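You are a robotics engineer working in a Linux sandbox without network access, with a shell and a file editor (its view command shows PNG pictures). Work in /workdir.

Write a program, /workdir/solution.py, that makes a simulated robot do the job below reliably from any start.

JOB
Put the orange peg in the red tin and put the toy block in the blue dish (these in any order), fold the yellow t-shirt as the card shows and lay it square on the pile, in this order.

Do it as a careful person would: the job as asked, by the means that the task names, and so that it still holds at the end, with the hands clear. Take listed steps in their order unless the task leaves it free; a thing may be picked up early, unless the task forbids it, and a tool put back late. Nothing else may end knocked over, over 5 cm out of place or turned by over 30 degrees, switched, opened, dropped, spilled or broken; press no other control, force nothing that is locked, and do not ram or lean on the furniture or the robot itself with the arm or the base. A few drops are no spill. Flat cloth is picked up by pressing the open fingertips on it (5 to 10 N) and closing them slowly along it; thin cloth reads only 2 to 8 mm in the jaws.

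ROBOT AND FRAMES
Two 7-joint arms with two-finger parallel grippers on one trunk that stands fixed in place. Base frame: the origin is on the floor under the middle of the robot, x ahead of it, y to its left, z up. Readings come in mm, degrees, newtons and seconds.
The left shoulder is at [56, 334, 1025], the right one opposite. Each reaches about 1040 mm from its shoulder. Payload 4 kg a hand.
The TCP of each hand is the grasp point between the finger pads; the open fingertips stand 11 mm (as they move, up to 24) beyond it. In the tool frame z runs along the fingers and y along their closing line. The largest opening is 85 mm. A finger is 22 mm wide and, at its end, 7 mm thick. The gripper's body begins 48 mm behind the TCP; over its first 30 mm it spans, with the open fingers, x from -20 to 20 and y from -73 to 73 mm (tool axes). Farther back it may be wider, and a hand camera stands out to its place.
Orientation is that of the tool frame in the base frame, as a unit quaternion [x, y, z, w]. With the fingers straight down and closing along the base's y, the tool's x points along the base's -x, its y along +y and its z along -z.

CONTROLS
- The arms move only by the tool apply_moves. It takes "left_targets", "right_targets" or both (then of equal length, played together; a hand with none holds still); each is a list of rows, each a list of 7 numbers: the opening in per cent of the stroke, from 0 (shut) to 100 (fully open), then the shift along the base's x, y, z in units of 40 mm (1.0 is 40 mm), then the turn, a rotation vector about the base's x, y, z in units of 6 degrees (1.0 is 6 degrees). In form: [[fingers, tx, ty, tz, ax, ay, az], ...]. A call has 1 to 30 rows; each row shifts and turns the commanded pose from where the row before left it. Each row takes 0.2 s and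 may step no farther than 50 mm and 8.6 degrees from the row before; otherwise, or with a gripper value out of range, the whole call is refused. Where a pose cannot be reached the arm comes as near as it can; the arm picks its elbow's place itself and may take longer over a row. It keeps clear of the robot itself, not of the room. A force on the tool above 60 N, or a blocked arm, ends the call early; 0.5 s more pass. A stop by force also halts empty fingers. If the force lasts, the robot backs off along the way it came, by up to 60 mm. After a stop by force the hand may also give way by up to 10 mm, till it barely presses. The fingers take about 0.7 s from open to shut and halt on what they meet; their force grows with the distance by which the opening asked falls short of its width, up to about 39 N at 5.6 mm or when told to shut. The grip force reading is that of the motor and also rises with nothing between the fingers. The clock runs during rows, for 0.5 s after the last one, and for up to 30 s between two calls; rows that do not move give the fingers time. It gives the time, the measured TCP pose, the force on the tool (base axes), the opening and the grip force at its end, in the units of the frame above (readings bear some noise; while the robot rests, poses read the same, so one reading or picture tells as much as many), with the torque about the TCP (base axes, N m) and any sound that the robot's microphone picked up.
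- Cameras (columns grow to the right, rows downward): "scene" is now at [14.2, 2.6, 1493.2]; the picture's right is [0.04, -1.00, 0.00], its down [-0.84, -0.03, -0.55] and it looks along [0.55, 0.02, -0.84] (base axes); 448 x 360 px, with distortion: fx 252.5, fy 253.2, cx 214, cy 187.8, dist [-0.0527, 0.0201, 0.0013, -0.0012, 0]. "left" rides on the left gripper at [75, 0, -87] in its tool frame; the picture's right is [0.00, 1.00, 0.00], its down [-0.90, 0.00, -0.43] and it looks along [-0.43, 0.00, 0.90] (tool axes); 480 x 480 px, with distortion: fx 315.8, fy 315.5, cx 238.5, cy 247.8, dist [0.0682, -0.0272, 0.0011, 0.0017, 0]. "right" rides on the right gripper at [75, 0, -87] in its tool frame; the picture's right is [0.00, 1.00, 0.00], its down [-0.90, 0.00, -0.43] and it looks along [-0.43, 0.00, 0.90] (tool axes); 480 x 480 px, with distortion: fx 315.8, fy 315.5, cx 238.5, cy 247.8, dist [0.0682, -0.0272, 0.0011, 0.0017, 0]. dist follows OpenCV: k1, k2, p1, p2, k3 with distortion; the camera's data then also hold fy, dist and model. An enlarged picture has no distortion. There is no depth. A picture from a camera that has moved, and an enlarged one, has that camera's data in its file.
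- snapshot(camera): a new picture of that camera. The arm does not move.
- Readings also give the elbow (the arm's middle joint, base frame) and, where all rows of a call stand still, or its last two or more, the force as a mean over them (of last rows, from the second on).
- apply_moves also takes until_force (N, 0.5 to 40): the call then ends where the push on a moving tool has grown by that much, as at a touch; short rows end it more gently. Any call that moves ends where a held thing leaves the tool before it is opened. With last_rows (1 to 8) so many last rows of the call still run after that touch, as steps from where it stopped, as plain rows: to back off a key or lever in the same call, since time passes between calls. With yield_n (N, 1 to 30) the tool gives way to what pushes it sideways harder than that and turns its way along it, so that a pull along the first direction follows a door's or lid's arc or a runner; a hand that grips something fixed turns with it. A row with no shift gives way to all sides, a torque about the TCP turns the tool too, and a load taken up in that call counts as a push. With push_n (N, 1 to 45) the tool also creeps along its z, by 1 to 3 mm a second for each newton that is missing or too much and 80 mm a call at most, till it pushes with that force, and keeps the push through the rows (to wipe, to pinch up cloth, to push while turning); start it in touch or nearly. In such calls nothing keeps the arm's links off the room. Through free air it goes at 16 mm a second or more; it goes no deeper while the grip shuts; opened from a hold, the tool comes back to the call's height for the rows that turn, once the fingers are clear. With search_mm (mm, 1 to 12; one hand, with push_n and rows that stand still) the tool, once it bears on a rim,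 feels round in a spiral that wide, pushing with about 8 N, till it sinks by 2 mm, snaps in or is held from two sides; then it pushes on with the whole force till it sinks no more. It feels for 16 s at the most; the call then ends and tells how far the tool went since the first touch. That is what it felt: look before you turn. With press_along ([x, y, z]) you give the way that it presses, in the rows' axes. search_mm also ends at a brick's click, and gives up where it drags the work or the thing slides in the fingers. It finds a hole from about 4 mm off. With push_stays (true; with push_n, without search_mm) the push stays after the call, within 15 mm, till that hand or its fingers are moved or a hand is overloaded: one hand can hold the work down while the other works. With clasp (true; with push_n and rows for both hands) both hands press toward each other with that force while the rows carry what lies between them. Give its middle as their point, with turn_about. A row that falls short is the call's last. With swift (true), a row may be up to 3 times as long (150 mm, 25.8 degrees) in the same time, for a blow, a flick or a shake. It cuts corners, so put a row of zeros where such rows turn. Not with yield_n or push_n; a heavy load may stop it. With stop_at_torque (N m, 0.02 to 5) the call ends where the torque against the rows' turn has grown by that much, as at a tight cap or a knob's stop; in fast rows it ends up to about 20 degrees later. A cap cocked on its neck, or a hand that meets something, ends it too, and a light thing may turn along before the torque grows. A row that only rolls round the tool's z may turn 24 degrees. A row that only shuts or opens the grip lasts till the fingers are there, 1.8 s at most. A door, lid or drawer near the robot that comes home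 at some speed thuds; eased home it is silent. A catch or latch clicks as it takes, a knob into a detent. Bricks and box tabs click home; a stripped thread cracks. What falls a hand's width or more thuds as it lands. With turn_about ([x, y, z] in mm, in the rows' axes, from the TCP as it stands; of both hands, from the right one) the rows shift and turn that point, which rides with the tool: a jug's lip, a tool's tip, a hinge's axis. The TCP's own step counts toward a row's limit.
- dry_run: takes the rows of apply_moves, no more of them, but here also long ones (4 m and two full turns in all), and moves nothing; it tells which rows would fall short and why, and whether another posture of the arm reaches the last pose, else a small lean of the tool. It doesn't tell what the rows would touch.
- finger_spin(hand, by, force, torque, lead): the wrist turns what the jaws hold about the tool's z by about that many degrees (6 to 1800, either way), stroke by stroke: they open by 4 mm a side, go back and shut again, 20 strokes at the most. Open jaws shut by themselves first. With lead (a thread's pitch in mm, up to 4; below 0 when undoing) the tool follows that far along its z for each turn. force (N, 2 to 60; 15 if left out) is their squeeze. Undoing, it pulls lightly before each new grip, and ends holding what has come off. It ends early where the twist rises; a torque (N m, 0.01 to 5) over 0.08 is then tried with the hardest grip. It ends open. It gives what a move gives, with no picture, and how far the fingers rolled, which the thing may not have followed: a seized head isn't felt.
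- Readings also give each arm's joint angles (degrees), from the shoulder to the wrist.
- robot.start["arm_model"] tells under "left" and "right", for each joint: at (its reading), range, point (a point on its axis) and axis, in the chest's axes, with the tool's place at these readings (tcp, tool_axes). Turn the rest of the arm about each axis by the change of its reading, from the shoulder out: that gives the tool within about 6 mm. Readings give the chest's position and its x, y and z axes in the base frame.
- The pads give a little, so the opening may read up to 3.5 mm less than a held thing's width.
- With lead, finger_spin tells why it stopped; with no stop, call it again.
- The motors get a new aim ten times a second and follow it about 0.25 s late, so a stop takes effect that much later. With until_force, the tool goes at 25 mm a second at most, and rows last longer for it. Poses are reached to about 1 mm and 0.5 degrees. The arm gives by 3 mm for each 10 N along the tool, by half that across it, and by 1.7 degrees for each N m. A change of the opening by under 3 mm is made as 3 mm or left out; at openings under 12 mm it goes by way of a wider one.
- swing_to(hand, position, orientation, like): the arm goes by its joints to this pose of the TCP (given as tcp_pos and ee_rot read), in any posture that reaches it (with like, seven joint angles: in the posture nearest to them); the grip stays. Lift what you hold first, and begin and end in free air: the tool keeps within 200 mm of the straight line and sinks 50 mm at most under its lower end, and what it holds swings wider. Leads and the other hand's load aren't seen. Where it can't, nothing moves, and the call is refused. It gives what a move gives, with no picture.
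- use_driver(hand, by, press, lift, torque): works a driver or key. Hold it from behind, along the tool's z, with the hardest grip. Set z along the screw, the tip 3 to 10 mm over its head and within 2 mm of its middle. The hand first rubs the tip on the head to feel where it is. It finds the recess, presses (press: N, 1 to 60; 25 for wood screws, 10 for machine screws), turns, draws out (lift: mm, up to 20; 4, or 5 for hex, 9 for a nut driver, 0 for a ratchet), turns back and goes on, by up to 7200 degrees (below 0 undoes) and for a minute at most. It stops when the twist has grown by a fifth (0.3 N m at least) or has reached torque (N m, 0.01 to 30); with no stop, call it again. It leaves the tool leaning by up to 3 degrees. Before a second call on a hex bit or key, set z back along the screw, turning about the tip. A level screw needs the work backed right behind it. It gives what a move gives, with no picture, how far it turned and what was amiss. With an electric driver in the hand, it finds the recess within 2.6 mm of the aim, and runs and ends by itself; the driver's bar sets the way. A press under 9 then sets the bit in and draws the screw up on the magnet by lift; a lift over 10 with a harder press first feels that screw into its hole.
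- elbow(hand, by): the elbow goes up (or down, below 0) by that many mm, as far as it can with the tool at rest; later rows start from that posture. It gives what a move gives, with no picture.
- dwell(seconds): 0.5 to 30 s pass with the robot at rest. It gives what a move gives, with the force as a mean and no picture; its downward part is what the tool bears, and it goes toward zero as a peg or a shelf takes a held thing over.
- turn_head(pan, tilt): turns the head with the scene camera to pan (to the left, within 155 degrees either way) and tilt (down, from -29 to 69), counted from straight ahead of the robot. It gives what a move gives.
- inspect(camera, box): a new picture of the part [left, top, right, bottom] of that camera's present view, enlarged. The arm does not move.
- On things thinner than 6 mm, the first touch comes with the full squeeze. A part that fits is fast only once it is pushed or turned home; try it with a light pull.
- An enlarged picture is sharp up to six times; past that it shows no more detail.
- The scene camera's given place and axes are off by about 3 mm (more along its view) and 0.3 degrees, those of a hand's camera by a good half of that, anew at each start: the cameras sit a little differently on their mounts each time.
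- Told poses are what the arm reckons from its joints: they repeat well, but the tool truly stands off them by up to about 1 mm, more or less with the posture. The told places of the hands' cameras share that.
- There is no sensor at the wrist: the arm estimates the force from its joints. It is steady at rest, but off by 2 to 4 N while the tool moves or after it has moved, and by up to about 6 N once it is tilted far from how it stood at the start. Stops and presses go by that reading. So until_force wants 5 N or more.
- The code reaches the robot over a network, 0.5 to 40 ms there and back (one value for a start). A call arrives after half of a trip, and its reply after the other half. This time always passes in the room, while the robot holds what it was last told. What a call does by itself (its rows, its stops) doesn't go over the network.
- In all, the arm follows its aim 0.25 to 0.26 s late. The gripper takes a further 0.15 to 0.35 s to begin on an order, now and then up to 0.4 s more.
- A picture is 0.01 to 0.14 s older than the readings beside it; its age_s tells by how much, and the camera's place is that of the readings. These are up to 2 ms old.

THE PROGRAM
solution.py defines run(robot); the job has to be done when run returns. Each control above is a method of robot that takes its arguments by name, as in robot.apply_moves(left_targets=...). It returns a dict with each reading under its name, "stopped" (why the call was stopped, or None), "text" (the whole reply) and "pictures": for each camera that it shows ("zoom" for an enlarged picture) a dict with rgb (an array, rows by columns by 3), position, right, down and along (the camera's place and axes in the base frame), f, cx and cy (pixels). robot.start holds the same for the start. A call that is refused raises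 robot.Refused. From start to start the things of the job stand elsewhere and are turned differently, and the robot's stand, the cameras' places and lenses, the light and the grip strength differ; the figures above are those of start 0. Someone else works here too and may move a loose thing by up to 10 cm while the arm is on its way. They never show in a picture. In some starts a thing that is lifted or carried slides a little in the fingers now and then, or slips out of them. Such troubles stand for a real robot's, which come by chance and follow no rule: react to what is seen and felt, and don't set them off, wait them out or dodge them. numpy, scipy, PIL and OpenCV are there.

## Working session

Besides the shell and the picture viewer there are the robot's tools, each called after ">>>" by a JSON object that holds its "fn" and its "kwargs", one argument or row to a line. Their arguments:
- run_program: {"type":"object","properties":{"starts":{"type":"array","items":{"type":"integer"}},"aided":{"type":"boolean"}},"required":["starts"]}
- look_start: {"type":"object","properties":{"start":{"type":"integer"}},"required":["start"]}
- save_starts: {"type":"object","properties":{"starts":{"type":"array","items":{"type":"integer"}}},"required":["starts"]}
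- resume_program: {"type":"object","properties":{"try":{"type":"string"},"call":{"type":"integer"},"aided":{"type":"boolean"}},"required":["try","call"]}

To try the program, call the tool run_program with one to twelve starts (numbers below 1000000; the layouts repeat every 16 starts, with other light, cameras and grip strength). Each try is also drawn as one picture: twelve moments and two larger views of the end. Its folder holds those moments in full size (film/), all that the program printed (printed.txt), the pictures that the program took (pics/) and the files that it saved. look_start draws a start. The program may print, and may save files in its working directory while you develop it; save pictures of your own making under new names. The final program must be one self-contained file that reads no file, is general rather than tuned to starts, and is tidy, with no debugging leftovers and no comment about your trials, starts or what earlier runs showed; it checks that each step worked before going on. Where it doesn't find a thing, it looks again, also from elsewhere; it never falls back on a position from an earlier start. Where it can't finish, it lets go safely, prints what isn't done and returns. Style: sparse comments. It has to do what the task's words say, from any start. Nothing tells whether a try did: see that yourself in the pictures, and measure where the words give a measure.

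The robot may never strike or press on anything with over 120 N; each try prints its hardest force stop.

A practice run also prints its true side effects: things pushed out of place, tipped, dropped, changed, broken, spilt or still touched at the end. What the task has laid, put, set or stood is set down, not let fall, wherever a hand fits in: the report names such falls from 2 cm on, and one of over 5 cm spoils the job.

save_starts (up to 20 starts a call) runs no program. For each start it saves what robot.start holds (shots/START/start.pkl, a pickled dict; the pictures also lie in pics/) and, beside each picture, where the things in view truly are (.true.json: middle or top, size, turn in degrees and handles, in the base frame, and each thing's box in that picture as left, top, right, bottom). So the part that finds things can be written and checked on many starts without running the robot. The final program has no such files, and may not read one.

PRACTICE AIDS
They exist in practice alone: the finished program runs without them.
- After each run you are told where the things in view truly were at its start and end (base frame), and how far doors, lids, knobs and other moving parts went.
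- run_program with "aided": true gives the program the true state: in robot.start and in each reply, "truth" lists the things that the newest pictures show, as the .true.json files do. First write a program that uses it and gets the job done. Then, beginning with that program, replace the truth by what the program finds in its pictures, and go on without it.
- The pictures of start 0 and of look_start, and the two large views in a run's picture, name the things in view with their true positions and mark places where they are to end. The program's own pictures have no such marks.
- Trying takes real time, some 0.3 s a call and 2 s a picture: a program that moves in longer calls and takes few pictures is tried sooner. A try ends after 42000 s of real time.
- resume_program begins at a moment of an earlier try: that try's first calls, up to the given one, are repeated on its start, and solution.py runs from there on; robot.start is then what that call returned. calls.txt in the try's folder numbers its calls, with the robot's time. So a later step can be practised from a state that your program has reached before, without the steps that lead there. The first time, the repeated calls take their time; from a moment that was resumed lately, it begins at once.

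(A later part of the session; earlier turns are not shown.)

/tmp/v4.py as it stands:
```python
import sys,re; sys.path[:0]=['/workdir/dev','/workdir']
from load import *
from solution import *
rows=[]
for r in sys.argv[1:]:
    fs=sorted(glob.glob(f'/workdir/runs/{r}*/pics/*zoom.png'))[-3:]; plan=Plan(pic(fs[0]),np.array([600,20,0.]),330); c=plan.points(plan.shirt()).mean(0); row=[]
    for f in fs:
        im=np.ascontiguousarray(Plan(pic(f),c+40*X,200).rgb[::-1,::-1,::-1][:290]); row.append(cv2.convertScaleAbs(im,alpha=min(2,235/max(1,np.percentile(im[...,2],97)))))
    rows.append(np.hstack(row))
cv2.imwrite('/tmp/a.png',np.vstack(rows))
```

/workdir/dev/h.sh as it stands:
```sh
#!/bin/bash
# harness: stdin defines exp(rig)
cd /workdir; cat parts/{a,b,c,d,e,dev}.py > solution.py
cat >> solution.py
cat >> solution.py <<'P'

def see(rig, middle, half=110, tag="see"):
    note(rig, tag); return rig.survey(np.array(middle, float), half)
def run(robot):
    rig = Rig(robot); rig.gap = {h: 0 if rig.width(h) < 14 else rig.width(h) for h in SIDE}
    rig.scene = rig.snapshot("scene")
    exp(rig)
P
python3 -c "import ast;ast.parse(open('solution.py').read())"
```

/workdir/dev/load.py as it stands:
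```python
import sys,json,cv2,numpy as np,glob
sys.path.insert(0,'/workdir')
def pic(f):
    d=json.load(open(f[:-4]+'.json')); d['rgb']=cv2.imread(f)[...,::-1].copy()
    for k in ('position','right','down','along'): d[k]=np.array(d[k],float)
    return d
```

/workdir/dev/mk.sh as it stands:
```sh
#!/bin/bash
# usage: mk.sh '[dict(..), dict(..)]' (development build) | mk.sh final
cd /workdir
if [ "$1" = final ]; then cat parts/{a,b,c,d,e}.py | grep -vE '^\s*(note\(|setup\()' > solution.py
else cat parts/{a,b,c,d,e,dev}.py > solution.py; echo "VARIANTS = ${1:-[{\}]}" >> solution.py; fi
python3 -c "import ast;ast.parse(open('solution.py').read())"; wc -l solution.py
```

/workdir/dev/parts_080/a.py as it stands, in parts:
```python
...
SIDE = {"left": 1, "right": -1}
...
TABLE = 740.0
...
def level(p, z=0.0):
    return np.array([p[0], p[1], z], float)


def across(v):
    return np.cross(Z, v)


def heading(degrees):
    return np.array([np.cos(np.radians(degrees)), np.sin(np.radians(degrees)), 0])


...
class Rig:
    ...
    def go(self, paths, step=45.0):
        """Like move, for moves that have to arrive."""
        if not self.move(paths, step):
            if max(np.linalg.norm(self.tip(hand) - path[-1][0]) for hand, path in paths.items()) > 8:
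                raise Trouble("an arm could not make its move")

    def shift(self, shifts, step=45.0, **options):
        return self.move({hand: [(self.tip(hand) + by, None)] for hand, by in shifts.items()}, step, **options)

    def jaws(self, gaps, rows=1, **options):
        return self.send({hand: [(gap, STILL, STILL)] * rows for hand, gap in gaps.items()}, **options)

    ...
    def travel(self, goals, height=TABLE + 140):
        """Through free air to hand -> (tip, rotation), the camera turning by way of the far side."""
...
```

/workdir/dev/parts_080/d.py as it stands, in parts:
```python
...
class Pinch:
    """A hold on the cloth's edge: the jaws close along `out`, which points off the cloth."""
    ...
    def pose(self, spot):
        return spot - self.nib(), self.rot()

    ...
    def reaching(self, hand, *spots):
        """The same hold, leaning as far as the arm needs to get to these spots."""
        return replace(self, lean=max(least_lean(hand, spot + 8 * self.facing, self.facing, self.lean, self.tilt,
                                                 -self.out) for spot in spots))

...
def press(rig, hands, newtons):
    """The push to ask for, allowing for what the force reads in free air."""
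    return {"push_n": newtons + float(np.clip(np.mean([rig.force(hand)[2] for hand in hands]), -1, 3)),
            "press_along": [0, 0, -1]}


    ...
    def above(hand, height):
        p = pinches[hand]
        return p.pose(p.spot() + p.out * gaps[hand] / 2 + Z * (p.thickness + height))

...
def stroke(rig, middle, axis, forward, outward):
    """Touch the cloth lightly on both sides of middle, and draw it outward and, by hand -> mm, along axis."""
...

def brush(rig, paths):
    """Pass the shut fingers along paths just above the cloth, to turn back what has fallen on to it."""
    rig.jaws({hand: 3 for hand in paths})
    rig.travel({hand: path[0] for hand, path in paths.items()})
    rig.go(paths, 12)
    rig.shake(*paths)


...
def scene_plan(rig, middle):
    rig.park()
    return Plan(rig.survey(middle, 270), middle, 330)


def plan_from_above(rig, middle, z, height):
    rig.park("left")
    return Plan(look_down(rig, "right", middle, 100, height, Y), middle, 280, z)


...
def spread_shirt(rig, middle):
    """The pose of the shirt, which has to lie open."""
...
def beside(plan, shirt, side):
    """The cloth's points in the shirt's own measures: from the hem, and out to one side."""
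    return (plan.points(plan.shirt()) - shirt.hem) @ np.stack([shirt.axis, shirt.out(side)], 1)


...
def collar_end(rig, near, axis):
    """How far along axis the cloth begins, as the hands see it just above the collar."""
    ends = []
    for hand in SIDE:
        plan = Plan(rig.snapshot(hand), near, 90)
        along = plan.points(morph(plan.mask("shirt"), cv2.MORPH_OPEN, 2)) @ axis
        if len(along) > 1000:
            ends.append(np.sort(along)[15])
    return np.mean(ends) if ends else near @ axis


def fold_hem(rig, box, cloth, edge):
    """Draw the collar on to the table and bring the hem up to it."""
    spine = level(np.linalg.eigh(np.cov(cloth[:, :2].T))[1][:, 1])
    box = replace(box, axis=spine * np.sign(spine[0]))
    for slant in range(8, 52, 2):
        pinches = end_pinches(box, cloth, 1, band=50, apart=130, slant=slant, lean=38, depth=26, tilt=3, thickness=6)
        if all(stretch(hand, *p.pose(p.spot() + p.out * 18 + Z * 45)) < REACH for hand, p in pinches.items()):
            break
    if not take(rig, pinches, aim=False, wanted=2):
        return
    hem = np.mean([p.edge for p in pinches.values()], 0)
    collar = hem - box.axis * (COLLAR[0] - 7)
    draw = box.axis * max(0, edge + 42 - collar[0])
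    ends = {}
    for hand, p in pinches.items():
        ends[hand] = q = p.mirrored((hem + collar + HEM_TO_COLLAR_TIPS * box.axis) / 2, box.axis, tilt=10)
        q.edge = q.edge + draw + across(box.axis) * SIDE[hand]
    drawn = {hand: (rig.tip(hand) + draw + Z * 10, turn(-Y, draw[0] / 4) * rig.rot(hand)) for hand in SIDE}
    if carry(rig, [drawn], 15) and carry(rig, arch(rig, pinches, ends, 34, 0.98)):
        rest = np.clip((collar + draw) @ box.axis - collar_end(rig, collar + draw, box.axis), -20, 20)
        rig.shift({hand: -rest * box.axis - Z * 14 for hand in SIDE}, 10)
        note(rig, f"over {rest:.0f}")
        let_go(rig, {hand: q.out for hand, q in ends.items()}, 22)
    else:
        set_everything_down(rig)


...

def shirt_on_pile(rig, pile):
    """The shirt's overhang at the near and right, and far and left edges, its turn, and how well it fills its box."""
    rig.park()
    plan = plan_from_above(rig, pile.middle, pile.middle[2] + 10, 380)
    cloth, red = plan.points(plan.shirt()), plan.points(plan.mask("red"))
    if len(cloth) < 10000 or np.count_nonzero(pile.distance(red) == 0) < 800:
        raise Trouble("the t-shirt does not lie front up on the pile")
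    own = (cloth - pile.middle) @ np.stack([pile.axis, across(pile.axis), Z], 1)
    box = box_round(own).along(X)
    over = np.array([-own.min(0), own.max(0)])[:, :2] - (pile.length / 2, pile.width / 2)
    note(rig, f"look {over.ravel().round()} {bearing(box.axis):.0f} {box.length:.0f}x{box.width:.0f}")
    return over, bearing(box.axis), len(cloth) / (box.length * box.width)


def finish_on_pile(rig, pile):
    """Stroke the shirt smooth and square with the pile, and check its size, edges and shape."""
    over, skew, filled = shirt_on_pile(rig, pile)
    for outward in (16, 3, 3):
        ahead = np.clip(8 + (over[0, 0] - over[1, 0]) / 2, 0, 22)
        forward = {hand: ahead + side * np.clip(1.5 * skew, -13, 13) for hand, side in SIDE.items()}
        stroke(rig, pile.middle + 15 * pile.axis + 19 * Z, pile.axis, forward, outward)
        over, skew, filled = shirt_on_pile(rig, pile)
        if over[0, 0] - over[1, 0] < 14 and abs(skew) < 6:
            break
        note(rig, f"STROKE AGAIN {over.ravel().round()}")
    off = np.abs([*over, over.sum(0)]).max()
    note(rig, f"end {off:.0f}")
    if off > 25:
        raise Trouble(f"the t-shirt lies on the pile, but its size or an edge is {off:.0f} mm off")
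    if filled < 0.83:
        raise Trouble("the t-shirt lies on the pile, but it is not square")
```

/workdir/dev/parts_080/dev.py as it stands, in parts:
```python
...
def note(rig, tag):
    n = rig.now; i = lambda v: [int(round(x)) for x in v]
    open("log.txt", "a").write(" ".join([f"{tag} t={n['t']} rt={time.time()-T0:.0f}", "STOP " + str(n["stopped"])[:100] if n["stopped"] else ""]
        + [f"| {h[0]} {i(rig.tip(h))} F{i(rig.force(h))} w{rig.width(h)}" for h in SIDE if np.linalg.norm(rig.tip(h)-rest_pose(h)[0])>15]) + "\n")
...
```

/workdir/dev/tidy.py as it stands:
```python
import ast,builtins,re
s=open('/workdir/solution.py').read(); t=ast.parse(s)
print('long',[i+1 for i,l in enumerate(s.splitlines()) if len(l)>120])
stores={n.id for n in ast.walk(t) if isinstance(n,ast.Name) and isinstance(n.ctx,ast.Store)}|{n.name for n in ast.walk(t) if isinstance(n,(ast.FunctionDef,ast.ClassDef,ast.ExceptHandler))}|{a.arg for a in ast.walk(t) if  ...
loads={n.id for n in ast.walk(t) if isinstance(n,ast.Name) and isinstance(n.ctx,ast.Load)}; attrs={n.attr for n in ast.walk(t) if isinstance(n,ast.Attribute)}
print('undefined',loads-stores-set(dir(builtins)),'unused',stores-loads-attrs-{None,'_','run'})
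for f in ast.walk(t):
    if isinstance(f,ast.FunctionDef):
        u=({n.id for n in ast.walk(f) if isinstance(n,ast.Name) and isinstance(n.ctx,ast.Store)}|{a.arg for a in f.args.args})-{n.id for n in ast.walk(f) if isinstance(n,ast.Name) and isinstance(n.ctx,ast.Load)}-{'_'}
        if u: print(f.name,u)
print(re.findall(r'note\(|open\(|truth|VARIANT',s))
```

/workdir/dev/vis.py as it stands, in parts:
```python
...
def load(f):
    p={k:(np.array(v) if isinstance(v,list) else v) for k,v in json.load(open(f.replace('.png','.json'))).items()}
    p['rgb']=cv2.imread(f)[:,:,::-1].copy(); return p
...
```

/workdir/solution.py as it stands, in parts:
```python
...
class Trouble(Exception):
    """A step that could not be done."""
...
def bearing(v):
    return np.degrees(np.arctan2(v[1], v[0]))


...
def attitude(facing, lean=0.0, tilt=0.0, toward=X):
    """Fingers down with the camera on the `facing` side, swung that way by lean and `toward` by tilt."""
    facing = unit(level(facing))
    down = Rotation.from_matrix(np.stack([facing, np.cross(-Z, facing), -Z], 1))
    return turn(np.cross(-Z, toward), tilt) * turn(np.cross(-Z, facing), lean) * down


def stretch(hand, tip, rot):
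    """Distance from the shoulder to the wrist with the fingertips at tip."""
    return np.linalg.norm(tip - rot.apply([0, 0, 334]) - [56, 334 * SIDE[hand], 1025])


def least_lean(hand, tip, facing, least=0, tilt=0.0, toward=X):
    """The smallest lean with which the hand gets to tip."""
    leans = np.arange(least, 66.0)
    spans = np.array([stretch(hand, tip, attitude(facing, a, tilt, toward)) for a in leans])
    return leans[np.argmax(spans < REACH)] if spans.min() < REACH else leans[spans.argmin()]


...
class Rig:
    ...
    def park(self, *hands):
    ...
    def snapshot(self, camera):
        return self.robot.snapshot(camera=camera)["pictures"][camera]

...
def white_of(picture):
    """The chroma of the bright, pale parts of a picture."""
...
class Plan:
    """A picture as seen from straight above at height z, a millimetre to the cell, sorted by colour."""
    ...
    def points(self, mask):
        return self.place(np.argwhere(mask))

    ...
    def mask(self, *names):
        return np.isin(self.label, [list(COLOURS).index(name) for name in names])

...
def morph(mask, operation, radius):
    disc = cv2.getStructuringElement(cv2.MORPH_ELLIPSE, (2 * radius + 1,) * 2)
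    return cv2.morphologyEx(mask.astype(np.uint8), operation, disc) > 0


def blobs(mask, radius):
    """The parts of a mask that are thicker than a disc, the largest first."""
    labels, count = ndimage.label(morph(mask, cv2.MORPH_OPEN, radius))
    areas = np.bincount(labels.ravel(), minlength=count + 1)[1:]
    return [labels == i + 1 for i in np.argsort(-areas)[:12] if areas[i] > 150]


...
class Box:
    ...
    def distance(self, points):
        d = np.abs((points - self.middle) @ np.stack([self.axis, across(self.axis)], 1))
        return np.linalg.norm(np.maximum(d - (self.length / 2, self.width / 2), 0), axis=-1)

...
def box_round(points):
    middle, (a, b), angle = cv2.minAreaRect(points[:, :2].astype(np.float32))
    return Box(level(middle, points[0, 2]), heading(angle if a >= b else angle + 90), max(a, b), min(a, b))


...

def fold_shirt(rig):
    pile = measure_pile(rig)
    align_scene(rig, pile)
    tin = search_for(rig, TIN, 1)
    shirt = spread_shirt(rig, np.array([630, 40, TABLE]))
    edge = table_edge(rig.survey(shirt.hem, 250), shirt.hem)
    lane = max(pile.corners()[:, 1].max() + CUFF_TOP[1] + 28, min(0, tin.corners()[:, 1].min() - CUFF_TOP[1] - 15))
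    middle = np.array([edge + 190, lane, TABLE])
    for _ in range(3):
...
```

View /tmp/a.png

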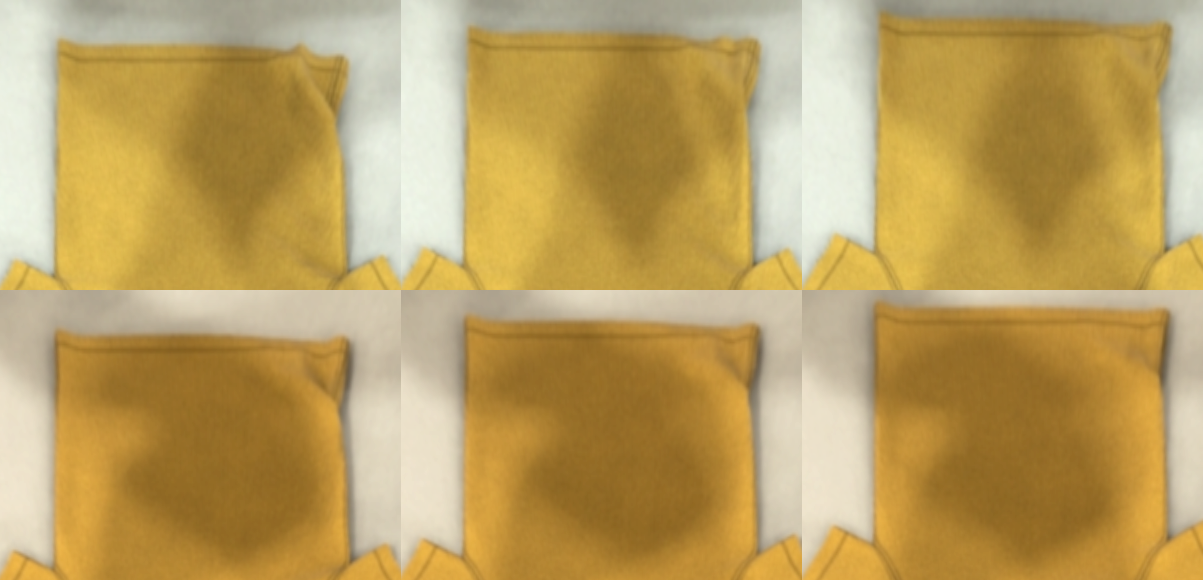

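```bash
cd /workdir && cat > /tmp/ruck.py <<'E'

def notch(plan, shirt, side):
    own = beside(plan, shirt, side)
    seam = np.array([own[np.abs(own[:, 0] - along) < 3, 1].max(initial=0) for along in range(15, 150, 6)])
    return (np.minimum(np.maximum.accumulate(seam), np.maximum.accumulate(seam[::-1])[::-1]) - seam).max()

def draw_corner(rig, shirt, hand, at, way, hold):
    out = shirt.out(SIDE[hand])
    way = way[0] * shirt.axis + way[1] * out
    paths, ways = {}, {}
    for h in SIDE:
        spot = level(shirt.at(at if h == hand else hold, SIDE[hand]), TABLE + 5)
        ways[h] = way * (h == hand)
        facing = heading(-SIDE[h] * 35)
        p = Pinch(spot, across(facing), facing, 25, 0).reaching(h, spot + ways[h] + 40 * Z)
        paths[h] = [p.pose(spot + 30 * Z), p.pose(spot)]
    gaps = {h: 3 for h in SIDE}
    rig.jaws(gaps)
    rig.travel({h: path[0] for h, path in paths.items()})
    rig.go(paths, 20)
    push = press(rig, SIDE, 4)
    rig.jaws(gaps, 6, **push)
    rig.shift(ways, 5, **push); note(rig,'drawn')
    rig.shift({h: 40 * Z for h in SIDE})

def exp(rig):
    shirt = spread_shirt(rig, np.array([620,20,TABLE]))
    for at,way,hold in (((20,128),(-20,22),(130,-20)),((75,115),(0,35),(75,-60)),(None,None,None)):
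        plan=scene_plan(rig, shirt.at((200,0)))
        note(rig, 'notch %.1f %.1f'%(notch(plan,shirt,1),notch(plan,shirt,-1)))
        if at: draw_corner(rig, shirt, 'right', at, way, hold)
E
dev/h.sh < /tmp/ruck.py
```

```text
(no output)
```

>>> {"fn": "resume_program", "kwargs": {
  "try": "080_start130",
  "call": 84
}}

```text
start 130: the program ran to its end; ended at 146 s after 19 calls; force stops 0; side effects: none; picture: runs/087_start130/film.png
truly, at the start (base frame, mm): orange peg middle [471.0, 388.0, 748.0], turned 29.0 degrees; red tin top [655.0, 385.0, 744.0], turned -90.0 degrees; toy block middle [770.0, -219.0, 756.0], turned -109.0 degrees; blue dish top [695.0, -370.0, 744.0], turned -90.0 degrees; yellow t-shirt middle [641.0, 57.0, 742.0], its own corners (two of the hem, then the upper outer ends) [[442.0, 215.0, 742.0], [430.0, -85.0, 742.0], [732.0, -177.0, 743.0], [751.0, 283.0, 743.0]], the middle of its top edge [821.0, 49.0, 742.0], 100% lying open; red tin middle [655.0, 385.0, 760.0], turned -90.0 degrees; folded green t-shirt middle [530.0, -330.0, 791.0], turned -90.0 degrees; folded cream t-shirt middle [532.0, -325.0, 770.0], turned -89.0 degrees; folded blue t-shirt middle [527.0, -331.0, 750.0], turned -91.0 degrees
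truly, at the end (base frame, mm): orange peg middle [656.0, 383.0, 752.0], turned 9.0 degrees; red tin top [655.0, 385.0, 744.0], turned -90.0 degrees; toy block middle [695.0, -371.0, 760.0], turned -93.0 degrees; blue dish top [695.0, -370.0, 744.0], turned -90.0 degrees; yellow t-shirt middle [571.0, 3.0, 743.0], its own corners (two of the hem, then the upper outer ends) [[776.0, 130.0, 742.0], [756.0, -146.0, 750.0], [475.0, -215.0, 752.0], [483.0, 231.0, 750.0]], the middle of its top edge [398.0, 9.0, 742.0], 98% lying open; folded green t-shirt middle [530.0, -330.0, 791.0], turned -90.0 degrees; folded cream t-shirt middle [532.0, -325.0, 770.0], turned -89.0 degrees; folded blue t-shirt middle [527.0, -331.0, 750.0], turned -91.0 degrees; red tin middle [655.0, 385.0, 760.0], turned -90.0 degrees; blue dish middle [695.0, -370.0, 750.0], turned -90.0 degrees
```

>>> {"fn": "resume_program", "kwargs": {
  "try": "080_start131",
  "call": 84
}}

```text
start 131: the program ran to its end; ended at 157 s after 19 calls; force stops 0; side effects: none; picture: runs/088_start131/film.png
truly, at the start (base frame, mm): orange peg middle [500.0, 358.0, 748.0], turned 108.0 degrees; red tin top [705.0, 385.0, 744.0], turned -90.0 degrees; toy block middle [663.0, -162.0, 756.0], turned 6.0 degrees; blue dish top [745.0, -370.0, 744.0], turned -90.0 degrees; yellow t-shirt middle [688.0, 54.0, 742.0], its own corners (two of the hem, then the upper outer ends) [[482.0, 203.0, 742.0], [484.0, -98.0, 743.0], [790.0, -176.0, 743.0], [787.0, 285.0, 743.0]], the middle of its top edge [868.0, 55.0, 742.0], 100% lying open; folded green t-shirt middle [580.0, -330.0, 791.0], turned -90.0 degrees; folded cream t-shirt middle [582.0, -325.0, 770.0], turned -89.0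 degrees; folded blue t-shirt middle [577.0, -331.0, 750.0], turned -91.0 degrees; red tin middle [705.0, 385.0, 760.0], turned -90.0 degrees; blue dish middle [745.0, -370.0, 750.0], turned -90.0 degrees
truly, at the end (base frame, mm): orange peg middle [708.0, 384.0, 752.0], turned -176.0 degrees; red tin top [705.0, 385.0, 744.0], turned -90.0 degrees; toy block middle [742.0, -370.0, 760.0], turned 87.0 degrees; blue dish top [745.0, -370.0, 744.0], turned -90.0 degrees; yellow t-shirt middle [617.0, 6.0, 743.0], its own corners (two of the hem, then the upper outer ends) [[818.0, 136.0, 742.0], [810.0, -143.0, 752.0], [515.0, -210.0, 751.0], [529.0, 235.0, 746.0]], the middle of its top edge [445.0, 15.0, 742.0], 97% lying open; folded green t-shirt middle [580.0, -330.0, 791.0], turned -90.0 degrees; folded cream t-shirt middle [582.0, -325.0, 770.0], turned -89.0 degrees; folded blue t-shirt middle [577.0, -331.0, 750.0], turned -91.0 degrees; red tin middle [705.0, 385.0, 760.0], turned -90.0 degrees; blue dish middle [745.0, -370.0, 750.0], turned -90.0 degrees
```

```bash
cd /workdir && cp dev/final_080.py solution.py; cat runs/08[78]*/log.txt | grep -v ^shirt; python3 /tmp/v4.py 087 088
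```

```text
notch 1.1 8.4 t=115.0 rt=2 
drawn t=126.2 rt=39  | l [652, 37, 746] F[0, -1, 5] w3.2 | r [776, -117, 746] F[-1, 1, 4] w2.7
notch 0.1 9.4 t=131.0 rt=48 
drawn t=141.1 rt=86  | l [704, 74, 746] F[0, -2, 5] w3.2 | r [704, -115, 746] F[1, 3, 4] w3.2
notch 0.0 1.2 t=146.1 rt=101 
notch 0.1 8.1 t=125.7 rt=2 
drawn t=136.6 rt=32  | l [691, 43, 747] F[0, 0, 4] w2.0 | r [816, -106, 746] F[-6, 1, 6] w3.6
notch 0.0 1.1 t=141.6 rt=41 
drawn t=151.5 rt=68  | l [743, 82, 746] F[-1, -1, 3] w2.0 | r [743, -107, 746] F[-1, 1, 2] w3.2
notch 0.0 1.0 t=156.5 rt=76 
```

View /tmp/a.png

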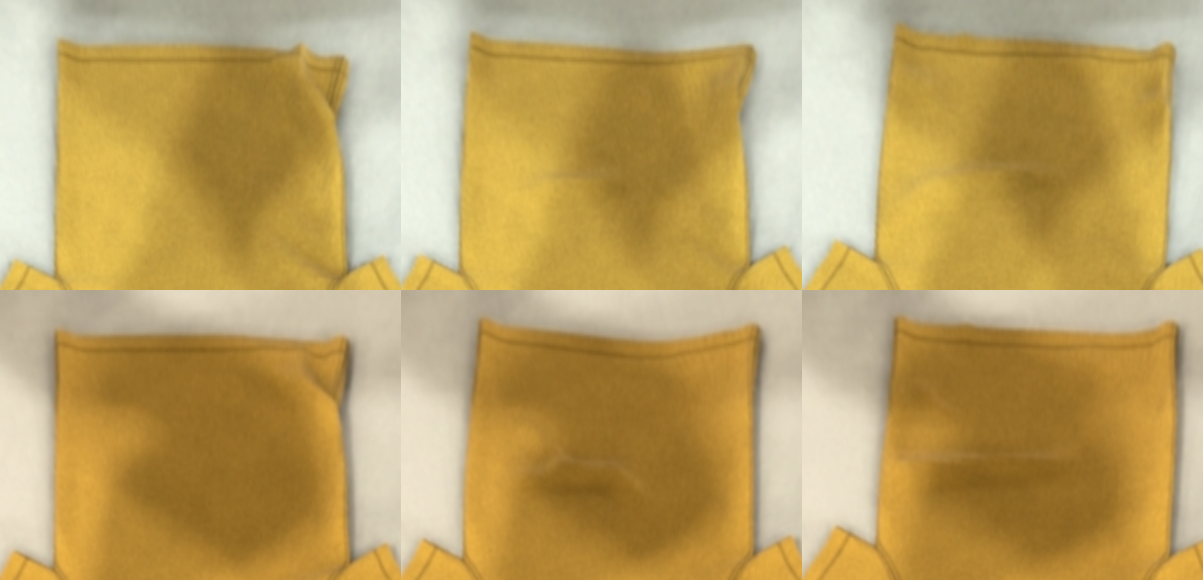

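```bash
cd /workdir && grep -l "def collar_end" parts/*.py && python3 - <<'E'
f='parts/d.py'; s=open(f).read()
def sub(a,b):
    global s
    assert s.count(a)==1,a
    s=s.replace(a,b)
sub('''    """How far along axis the cloth begins, as the hands see it just above the collar."""
    ends = []
    for hand in SIDE:
        plan = Plan(rig.snapshot(hand), near, 90)
        along = plan.points(morph(plan.mask("shirt"), cv2.MORPH_OPEN, 2)) @ axis
        if len(along) > 1000:
            ends.append(np.sort(along)[15])
    return np.mean(ends) if ends else near @ axis
''','''    """The middle between the collar's tips, as the hands see it from just above."""
    axes, ends = np.stack([axis, across(axis)]), []
    for hand in SIDE:
        plan = Plan(rig.snapshot(hand), near, 110)
        own = plan.points(morph(plan.mask("shirt"), cv2.MORPH_OPEN, 2)) @ axes.T
        if len(own) > 1000:
            first = np.sort(own[:, 0])[15]
            tips = own[own[:, 0] < first + 20, 1]
            ends.append([first, (tips.min() + tips.max()) / 2] @ axes)
    return np.mean(ends, 0) if ends else near
''')
sub('''        rest = np.clip((collar + draw) @ box.axis - collar_end(rig, collar + draw, box.axis), -20, 20)
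        rig.shift({hand: -rest * box.axis - Z * 14 for hand in SIDE}, 10)
''','''        miss, aside = collar_end(rig, collar + draw, box.axis) - collar - draw, across(box.axis)
        rest = np.clip(miss @ box.axis, -20, 20) * box.axis + np.clip(0.7 * miss @ aside, -11, 11) * aside
        rig.shift({hand: rest - Z * 14 for hand in SIDE}, 10)
''')
i,j=s.index('def shirt_on_pile'),s.index('def fold_shirt')
print(s[i:j])
s=s[:i]+'''def shirt_on_pile(rig, pile):
    """The shirt's points and box in the pile's axes, and its overhang at the near and right, and far and left edges."""
    rig.park()
    plan = plan_from_above(rig, pile.middle, pile.middle[2] + 10, 380)
    cloth, red = plan.points(plan.shirt()), plan.points(plan.mask("red"))
    if len(cloth) < 10000 or np.count_nonzero(pile.distance(red) == 0) < 800:
        raise Trouble("the t-shirt does not lie front up on the pile")
    own = (cloth - pile.middle) @ np.stack([pile.axis, across(pile.axis), Z], 1)
    over = np.array([-own.min(0), own.max(0)])[:, :2] - (pile.length / 2, pile.width / 2)
    return own, box_round(own).along(X), over


def pat(rig, hand, pile, own, short):
    """Push what hangs over one side of the pile back on to it, stopping `short` of its edge."""
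    out, beyond = SIDE[hand] * across(pile.axis), SIDE[hand] * own[:, 1] - pile.width / 2
    along = np.clip(np.median(own[beyond > beyond.max() - 4, 0]), -45, 45)
    place = pile.middle + along * pile.axis + pile.width / 2 * out
    p = Pinch(place, pile.axis, heading(bearing(pile.axis) - SIDE[hand] * 85), 0, 0)
    clear = beyond.max() + 27
    spots = [place + aside * out + height * Z
             for aside, height in ((clear, 40), (clear, -14), (16, -12), (short, -3), (short + 12, 0), (clear, 50))]
    brush(rig, {hand: [p.reaching(hand, *spots).pose(spot) for spot in spots]}, 55)


def finish_on_pile(rig, pile):
    """Stroke the shirt smooth, pat it square with the pile, and check its size, edges and shape."""
    own, box, over = shirt_on_pile(rig, pile)
    for outward in (16 if box.width < pile.width + 12 else 6, 3, 3):
        ahead = np.clip(8 + (over[0, 0] - over[1, 0]) / 2, 0, 22)
        forward = {hand: ahead + side * np.clip(1.5 * bearing(box.axis), -13, 13) for hand, side in SIDE.items()}
        stroke(rig, pile.middle + 15 * pile.axis + 19 * Z, pile.axis, forward, outward)
        own, box, over = shirt_on_pile(rig, pile)
        if over[0, 0] - over[1, 0] < 14 and abs(bearing(box.axis)) < 6:
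            break
    for _ in range(3):
        right, left = over[:, 1]
        if max(right, left) < 9 or abs(right - left) < 5:
            break
        pat(rig, "left" if left > right else "right", pile, own, np.clip((right + left) / 2 - 8, 0, 8))
        own, box, over = shirt_on_pile(rig, pile)
    off = np.abs([*over, over.sum(0)]).max()
    if off > 25:
        raise Trouble(f"the t-shirt lies on the pile, but its size or an edge is {off:.0f} mm off")
    if over.max() > 15:
        raise Trouble(f"the t-shirt lies on the pile, but it sticks out by {over.max():.0f} mm")
    if len(own) < 0.83 * box.length * box.width:
        raise Trouble("the t-shirt lies on the pile, but it is not square")


'''+s[j:]
open(f,'w').write(s)
import glob
for f in glob.glob('parts/[a-e].py'):
    s=open(f).read()
    if 'def brush(' in s:
        sub('''def brush(rig, paths):
    """Pass the shut fingers along paths just above the cloth, to turn back what has fallen on to it."""
    rig.jaws({hand: 3 for hand in paths})''','''def brush(rig, paths, gap=3):
    """Pass the fingers along paths close by the cloth, to turn back what is out of place."""
    rig.jaws({hand: gap for hand in paths})''')
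        open(f,'w').write(s); print(f)
E
dev/mk.sh final && python3 dev/tidy.py; python3 - <<'E'
import sys,json; sys.path[:0]=['/workdir']
from solution import *
for n in range(16):
    T={t['name']:t for t in json.load(open(f'/workdir/shots/{n}/pics/000_scene.true.json'))['things'] if 'centre' in t}['folded green t-shirt']
    m=level(T['centre'],801)
    print(n,m[:2].round(),[[least_lean(h,m+[a,s*w,z],heading(-s*85)) for a,w,z in ((45,90,0),(45,130,50),(-45,90,0))] for h,s in SIDE.items()])
E
```

```text
parts/d.py
1226 solution.py
long []
undefined set() unused {'HEM_CORNER', 'NECK', 'ARMPIT', '__init__'}
[]
0 [ 531. -280.] [[np.float64(9.0), np.float64(5.0), np.float64(0.0)], [np.float64(0.0), np.float64(0.0), np.float64(0.0)]]
1 [ 531. -380.] [[np.float64(25.0), np.float64(20.0), np.float64(12.0)], [np.float64(0.0), np.float64(0.0), np.float64(0.0)]]
2 [ 531. -330.] [[np.float64(17.0), np.float64(13.0), np.float64(4.0)], [np.float64(0.0), np.float64(0.0), np.float64(0.0)]]
3 [ 580. -330.] [[np.float64(26.0), np.float64(22.0), np.float64(11.0)], [np.float64(0.0), np.float64(0.0), np.float64(0.0)]]
4 [ 531. -330.] [[np.float64(17.0), np.float64(13.0), np.float64(4.0)], [np.float64(0.0), np.float64(0.0), np.float64(0.0)]]
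5 [ 530. -330.] [[np.float64(17.0), np.float64(13.0), np.float64(4.0)], [np.float64(0.0), np.float64(0.0), np.float64(0.0)]]
6 [ 530. -380.] [[np.float64(25.0), np.float64(20.0), np.float64(12.0)], [np.float64(0.0), np.float64(0.0), np.float64(0.0)]]
7 [ 530. -330.] [[np.float64(17.0), np.float64(13.0), np.float64(4.0)], [np.float64(0.0), np.float64(0.0), np.float64(0.0)]]
8 [ 531. -380.] [[np.float64(25.0), np.float64(20.0), np.float64(12.0)], [np.float64(0.0), np.float64(0.0), np.float64(0.0)]]
9 [ 530. -430.] [[np.float64(33.0), np.float64(28.0), np.float64(20.0)], [np.float64(0.0), np.float64(0.0), np.float64(0.0)]]
10 [ 530. -430.] [[np.float64(33.0), np.float64(28.0), np.float64(20.0)], [np.float64(0.0), np.float64(0.0), np.float64(0.0)]]
11 [ 531. -330.] [[np.float64(17.0), np.float64(13.0), np.float64(4.0)], [np.float64(0.0), np.float64(0.0), np.float64(0.0)]]
12 [ 546. -338.] [[np.float64(21.0), np.float64(17.0), np.float64(7.0)], [np.float64(0.0), np.float64(0.0), np.float64(0.0)]]
13 [ 531. -280.] [[np.float64(9.0), np.float64(5.0), np.float64(0.0)], [np.float64(0.0), np.float64(0.0), np.float64(0.0)]]
14 [ 530. -280.] [[np.float64(9.0), np.float64(5.0), np.float64(0.0)], [np.float64(0.0), np.float64(0.0), np.float64(0.0)]]
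15 [ 530. -330.] [[np.float64(17.0), np.float64(13.0), np.float64(4.0)], [np.float64(0.0), np.float64(0.0), np.float64(0.0)]]Traceback (most recent call last):
  File "<stdin>", line 31, in <module>
ValueError: substring not found
```

```bash
cd /workdir && grep -n "def shirt_on_pile\|def finish_on_pile\|def fold_shirt\|def brush(" parts/*.py; tail -32 parts/d.py; head -5 parts/e.py; cat dev/mk.sh; diff -rq parts dev/parts_080
```

```text
parts/d.py:167:def brush(rig, paths):
parts/d.py:493:def shirt_on_pile(rig, pile):
parts/d.py:507:def finish_on_pile(rig, pile):
parts/e.py:3:def fold_shirt(rig):

def shirt_on_pile(rig, pile):
    """The shirt's overhang at the near and right, and far and left edges, its turn, and how well it fills its box."""
    rig.park()
    plan = plan_from_above(rig, pile.middle, pile.middle[2] + 10, 380)
    cloth, red = plan.points(plan.shirt()), plan.points(plan.mask("red"))
    if len(cloth) < 10000 or np.count_nonzero(pile.distance(red) == 0) < 800:
        raise Trouble("the t-shirt does not lie front up on the pile")
    own = (cloth - pile.middle) @ np.stack([pile.axis, across(pile.axis), Z], 1)
    box = box_round(own).along(X)
    over = np.array([-own.min(0), own.max(0)])[:, :2] - (pile.length / 2, pile.width / 2)
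    note(rig, f"look {over.ravel().round()} {bearing(box.axis):.0f} {box.length:.0f}x{box.width:.0f}")
    return over, bearing(box.axis), len(cloth) / (box.length * box.width)


def finish_on_pile(rig, pile):
    """Stroke the shirt smooth and square with the pile, and check its size, edges and shape."""
    over, skew, filled = shirt_on_pile(rig, pile)
    for outward in (16, 3, 3):
        ahead = np.clip(8 + (over[0, 0] - over[1, 0]) / 2, 0, 22)
        forward = {hand: ahead + side * np.clip(1.5 * skew, -13, 13) for hand, side in SIDE.items()}
        stroke(rig, pile.middle + 15 * pile.axis + 19 * Z, pile.axis, forward, outward)
        over, skew, filled = shirt_on_pile(rig, pile)
        if over[0, 0] - over[1, 0] < 14 and abs(skew) < 6:
            break
        note(rig, f"STROKE AGAIN {over.ravel().round()}")
    off = np.abs([*over, over.sum(0)]).max()
    note(rig, f"end {off:.0f}")
    if off > 25:
        raise Trouble(f"the t-shirt lies on the pile, but its size or an edge is {off:.0f} mm off")
    if filled < 0.83:
        raise Trouble("the t-shirt lies on the pile, but it is not square")


def fold_shirt(rig):
    pile = measure_pile(rig)
    align_scene(rig, pile)
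#!/bin/bash
# usage: mk.sh '[dict(..), dict(..)]' (development build) | mk.sh final
cd /workdir
if [ "$1" = final ]; then cat parts/{a,b,c,d,e}.py | grep -vE '^\s*(note\(|setup\()' > solution.py
else cat parts/{a,b,c,d,e,dev}.py > solution.py; echo "VARIANTS = ${1:-[{\}]}" >> solution.py; fi
python3 -c "import ast;ast.parse(open('solution.py').read())"; wc -l solution.py
```

```bash
cd /workdir && python3 - <<'E'
f='parts/d.py'; s=open(f).read()
def sub(a,b):
    global s
    assert s.count(a)==1,a
    s=s.replace(a,b)
sub('''    """How far along axis the cloth begins, as the hands see it just above the collar."""
    ends = []
    for hand in SIDE:
        plan = Plan(rig.snapshot(hand), near, 90)
        along = plan.points(morph(plan.mask("shirt"), cv2.MORPH_OPEN, 2)) @ axis
        if len(along) > 1000:
            ends.append(np.sort(along)[15])
    return np.mean(ends) if ends else near @ axis
''','''    """The middle between the collar's tips, as the hands see it from just above."""
    axes, ends = np.stack([axis, across(axis)]), []
    for hand in SIDE:
        plan = Plan(rig.snapshot(hand), near, 110)
        own = plan.points(morph(plan.mask("shirt"), cv2.MORPH_OPEN, 2) & plan.shirt()) @ axes.T
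        if len(own) > 1000:
            first = np.sort(own[:, 0])[15]
            tips = own[own[:, 0] < first + 20, 1]
            ends.append([first, (tips.min() + tips.max()) / 2] @ axes)
    return np.mean(ends, 0) if ends else near
''')
sub('''        rest = np.clip((collar + draw) @ box.axis - collar_end(rig, collar + draw, box.axis), -20, 20)
        rig.shift({hand: -rest * box.axis - Z * 14 for hand in SIDE}, 10)
''','''        miss, aside = collar_end(rig, collar + draw, box.axis) - collar - draw, across(box.axis)
        rest = np.clip(miss @ box.axis, -20, 20) * box.axis + np.clip(0.7 * miss @ aside, -11, 11) * aside
        rig.shift({hand: rest - Z * 14 for hand in SIDE}, 10)
''')
sub('''def brush(rig, paths):
    """Pass the shut fingers along paths just above the cloth, to turn back what has fallen on to it."""
    rig.jaws({hand: 3 for hand in paths})''','''def brush(rig, paths, gap=3):
    """Pass the fingers along paths close by the cloth, to turn back what is out of place."""
    rig.jaws({hand: gap for hand in paths})''')
s=s[:s.index('def shirt_on_pile')]+'''def shirt_on_pile(rig, pile):
    """The shirt's points and box in the pile's axes, and its overhang: near and right, then far and left."""
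    rig.park()
    plan = plan_from_above(rig, pile.middle, pile.middle[2] + 10, 380)
    cloth, red = plan.points(plan.shirt()), plan.points(plan.mask("red"))
    if len(cloth) < 10000 or np.count_nonzero(pile.distance(red) == 0) < 800:
        raise Trouble("the t-shirt does not lie front up on the pile")
    own = (cloth - pile.middle) @ np.stack([pile.axis, across(pile.axis), Z], 1)
    over = np.array([-own.min(0), own.max(0)])[:, :2] - (pile.length / 2, pile.width / 2)
    note(rig, f"look {over.ravel().round()}")
    return own, box_round(own).along(X), over


def pat(rig, pile, own, side, short):
    """Push what hangs over one side of the pile back on to it, stopping `short` of its edge."""
    out, beyond = side * across(pile.axis), side * own[:, 1] - pile.width / 2
    along = np.clip(np.median(own[beyond > beyond.max() - 4, 0]), -45, 45)
    place = pile.middle + along * pile.axis + pile.width / 2 * out
    clear, rot = beyond.max() + 27, attitude(across(pile.axis))
    steps = (clear, 40), (clear, -14), (16, -12), (short, -3), (short + 12, 0), (clear, 50)
    brush(rig, {"right": [(place + aside * out + height * Z, rot) for aside, height in steps]}, 55)


def finish_on_pile(rig, pile):
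    """Stroke the shirt smooth, pat it square with the pile, and check its size, edges and shape."""
    own, box, over = shirt_on_pile(rig, pile)
    for outward in (16 if box.width < pile.width + 12 else 6, 3, 3):
        ahead = np.clip(8 + (over[0, 0] - over[1, 0]) / 2, 0, 22)
        forward = {hand: ahead + side * np.clip(1.5 * bearing(box.axis), -13, 13) for hand, side in SIDE.items()}
        stroke(rig, pile.middle + 15 * pile.axis + 19 * Z, pile.axis, forward, outward)
        own, box, over = shirt_on_pile(rig, pile)
        if over[0, 0] - over[1, 0] < 14 and abs(bearing(box.axis)) < 6:
            break
    for _ in range(3):
        right, left = over[:, 1]
        if max(right, left) < 9 or abs(left - right) < 5:
            break
        pat(rig, pile, own, np.sign(left - right), np.clip((right + left) / 2 - 8, 0, 8))
        own, box, over = shirt_on_pile(rig, pile)
    off = np.abs([*over, over.sum(0)]).max()
    if off > 25:
        raise Trouble(f"the t-shirt lies on the pile, but its size or an edge is {off:.0f} mm off")
    if over.max() > 15:
        raise Trouble(f"the t-shirt lies on the pile, but it sticks out by {over.max():.0f} mm")
    if len(own) < 0.83 * box.length * box.width:
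        raise Trouble("the t-shirt lies on the pile, but it is not square")
'''
open(f,'w').write(s)
E
dev/mk.sh final && python3 dev/tidy.py; python3 - <<'E'
import sys,json,pickle; sys.path[:0]=['/workdir','/workdir/dev']
from load import *
from solution import *
print([int(stretch('right',np.array([x,y,z]),attitude(Y))) for x in (485,625) for y in (-140,-560) for z in (787,880)])
D=pickle.load(open('/tmp/D.pkl','rb')); out=[]
for e in D:
    b=e['packet'][0]; near=b.middle-b.axis*b.length/2
    class R:
        def snapshot(s,h): return pic(e['hands'][h=='right'])
    out.append((collar_end(R(),near,X)-near)[:2].round())
print(np.array(out).T)
E
grep -n "snapshot" runs/080_start131/calls.txt | tail -7 | tr '\n' ';'; grep -n "snapshot" runs/080_start134/calls.txt | tail -3 | tr '\n' ';'
```

```text
1246 solution.py
long []
undefined set() unused {'__init__', 'HEM_CORNER', 'ARMPIT', 'NECK'}
[]
[480, 507, 494, 520, 608, 630, 619, 640]
[[  1.   4.   1.  -3.  -1.  -2.   2.  -1.   2.   2.   8.   2.   2.   0.
    2.   2.  -2.   2.   1.   2.  -0.   2.   0.  -1.   2.   2.   4.  -3.
    4.   2.   3.   3.  -1.   3.   3.  -1.   2.   2.  -1.   2.   0.   1.
   28.   4.   1.   3.   2.]
 [ -6.  -9.  -4.   3.   5.   3.   7.  -2.  -1. -14.  -1.   6.  -8.   0.
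   -6.  -4.  -9.  -6. -13.  -2. -13.  15.  -8. -13.   2.  -3.  -4. -22.
    2.  -3. -14.   9.  -3.  -9.  11.  -7.  10.   8. -11.   6.   1. -10.
  -25.   3.   0.  -8.   5.]]
167:167 275.3 s snapshot;174:174 287.7 s snapshot;178:178 294.8 s snapshot;180:180 296.5 s snapshot;209:209 340.8 s snapshot;218:218 361.6 s snapshot;227:227 380.6 s snapshot;180:180 282.8 s snapshot;211:211 330.2 s snapshot;220:220 351.1 s snapshot;
```

```bash
cd /workdir && python3 - <<'E'
import sys,json,pickle; sys.path[:0]=['/workdir','/workdir/dev']
from load import *
from solution import *
D=pickle.load(open('/tmp/D.pkl','rb')); e=[e for e in D if e['n']==134][0]
b=e['packet'][0]; near=b.middle-b.axis*b.length/2; row=[]
for h in e['hands']:
    p=pic(h); plan=Plan(p,near,110); m=morph(plan.mask('shirt'),cv2.MORPH_OPEN,2); print(white_of(p), [(plan.points(k)[:,0].min()-near[0]).round() for k in (m,plan.shirt())], plan.tint[120:150:6,110].round(2).tolist())
    row+=[cv2.resize(p['rgb'][...,::-1],(221,221)),plan.rgb[::-1,::-1,::-1],np.dstack([m*255,plan.shirt()*255,m*255]).astype(np.uint8)[::-1,::-1]]
cv2.imwrite('/tmp/a.png',np.hstack(row))
E
sed -n 241,254p solution.py
```

```text
[-0.01369905  0.07723141] [np.float64(-75.0), np.float64(53.0)] [[0.019999999552965164, 0.029999999329447746], [0.23000000417232513, 0.7900000214576721], [0.2199999988079071, 0.75], [0.23999999463558197, 0.7599999904632568], [0.23999999463558197, 0.8299999833106995]]
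[0.03390169 0.0882926 ] [np.float64(-2.0), np.float64(-2.0)] [[0.029999999329447746, 0.07000000029802322], [0.23000000417232513, 0.8199999928474426], [0.23999999463558197, 0.8100000023841858], [0.23000000417232513, 0.75], [0.23999999463558197, 0.8500000238418579]]
def chroma(rgb):
    log = np.log(rgb.astype(np.float32) + 3)
    return log[..., :2] - log[..., 1:]


def white_of(picture):
    """The chroma of the bright, pale parts of a picture."""
    rgb = cv2.blur(picture["rgb"], (5, 5)).reshape(-1, 3)
    tint, light = chroma(rgb), rgb.mean(1)
    pale = (np.linalg.norm(tint - (0.03, 0.07), axis=1) < 0.2) & (light > 60) & (rgb.max(1) < 250)
    if pale.mean() < 0.02:
        return np.array([0.03, 0.07])
    return np.median(tint[pale & (light >= np.median(light[pale]))], axis=0)
```

View /tmp/a.png

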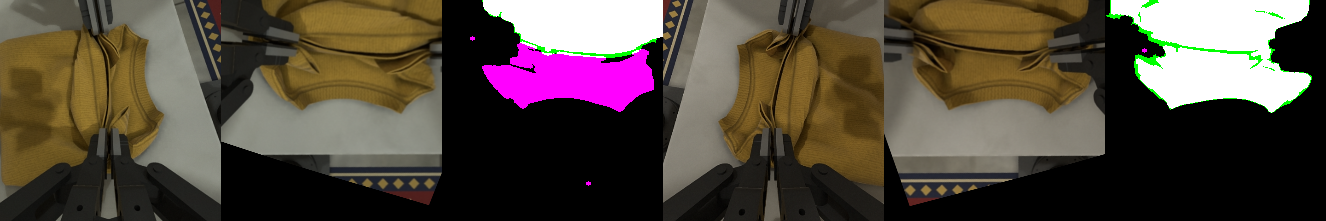

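```bash
cd /workdir && python3 - <<'E'
f='parts/d.py'; s=open(f).read()
a='''        own = plan.points(morph(plan.mask("shirt"), cv2.MORPH_OPEN, 2) & plan.shirt()) @ axes.T
        if len(own) > 1000:
'''
b='''        patches = [plan.points(blob) for blob in blobs(plan.mask("shirt"), 2)]
        if sum(map(len, patches)) > 1000:
            own = np.concatenate(patches) @ axes.T
'''
assert a in s; open(f,'w').write(s.replace(a,b))
E
dev/mk.sh final && python3 dev/tidy.py; python3 - <<'E'
import sys,json,pickle; sys.path[:0]=['/workdir','/workdir/dev']
from load import *
from solution import *
D=pickle.load(open('/tmp/D.pkl','rb')); out=[]
for e in D:
    b=e['packet'][0]; near=b.middle-b.axis*b.length/2
    class R:
        def snapshot(s,h): return pic(e['hands'][h=='right'])
    out.append((collar_end(R(),near,X)-near)[:2].round())
print(np.array(out).T.astype(int).tolist())
E
sed -n '158,168p' runs/080_start131/calls.txt | tr '\n' ';'; ls runs/080_start131/pics/*right.png | tail -9;  grep -n snapshot runs/080_start131/calls.txt | tail -11| tr '\n' ';'; echo; grep -n snapshot runs/080_start135/calls.txt | tail -11| tr '\n' ';'
```

```text
1247 solution.py
long []
undefined set() unused {'ARMPIT', 'HEM_CORNER', '__init__', 'NECK'}
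[]
[[1, 4, 1, -3, -1, -2, 2, -1, 2, 2, 8, 2, 2, 0, 2, 2, -2, 2, 1, 2, 0, 2, 0, -1, 2, 2, 4, -3, 4, 2, 3, 3, -1, 3, 3, -1, 2, 2, -1, 2, 0, 1, 1, 4, 1, 3, 2], [-6, -9, -4, 3, 5, 3, 7, -2, -1, -14, -1, 6, -8, 0, -6, -4, -9, -6, -13, -2, -13, 15, -8, -13, 2, -3, -4, -22, 2, -3, -14, 9, -3, -9, 11, -7, 10, 8, -11, 6, 1, -10, -17, 3, 0, -8, 5]]
158 262.3 s apply_moves;159 263.6 s apply_moves;160 264.9 s apply_moves;161 266.2 s apply_moves;162 268.2 s apply_moves;163 268.9 s apply_moves;164 270.4 s apply_moves;165 275.2 s apply_moves;166 275.2 s snapshot;167 275.3 s snapshot;168 276.2 s apply_moves;runs/080_start131/pics/159_right.png
runs/080_start131/pics/187_right.png
runs/080_start131/pics/199_right.png
runs/080_start131/pics/207_right.png
runs/080_start131/pics/211_right.png
runs/080_start131/pics/213_right.png
runs/080_start131/pics/245_right.png
runs/080_start131/pics/255_right.png
runs/080_start131/pics/265_right.png
118:118 180.7 s snapshot;132:132 203.2 s snapshot;156:156 257.1 s snapshot;166:166 275.2 s snapshot;167:167 275.3 s snapshot;174:174 287.7 s snapshot;178:178 294.8 s snapshot;180:180 296.5 s snapshot;209:209 340.8 s snapshot;218:218 361.6 s snapshot;227:227 380.6 s snapshot;
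132:132 196.2 s snapshot;156:156 249.0 s snapshot;166:166 267.9 s snapshot;167:167 267.9 s snapshot;174:174 279.0 s snapshot;178:178 285.5 s snapshot;180:180 287.5 s snapshot;211:211 332.5 s snapshot;220:220 352.9 s snapshot;229:229 372.0 s snapshot;238:238 391.6 s snapshot;
```

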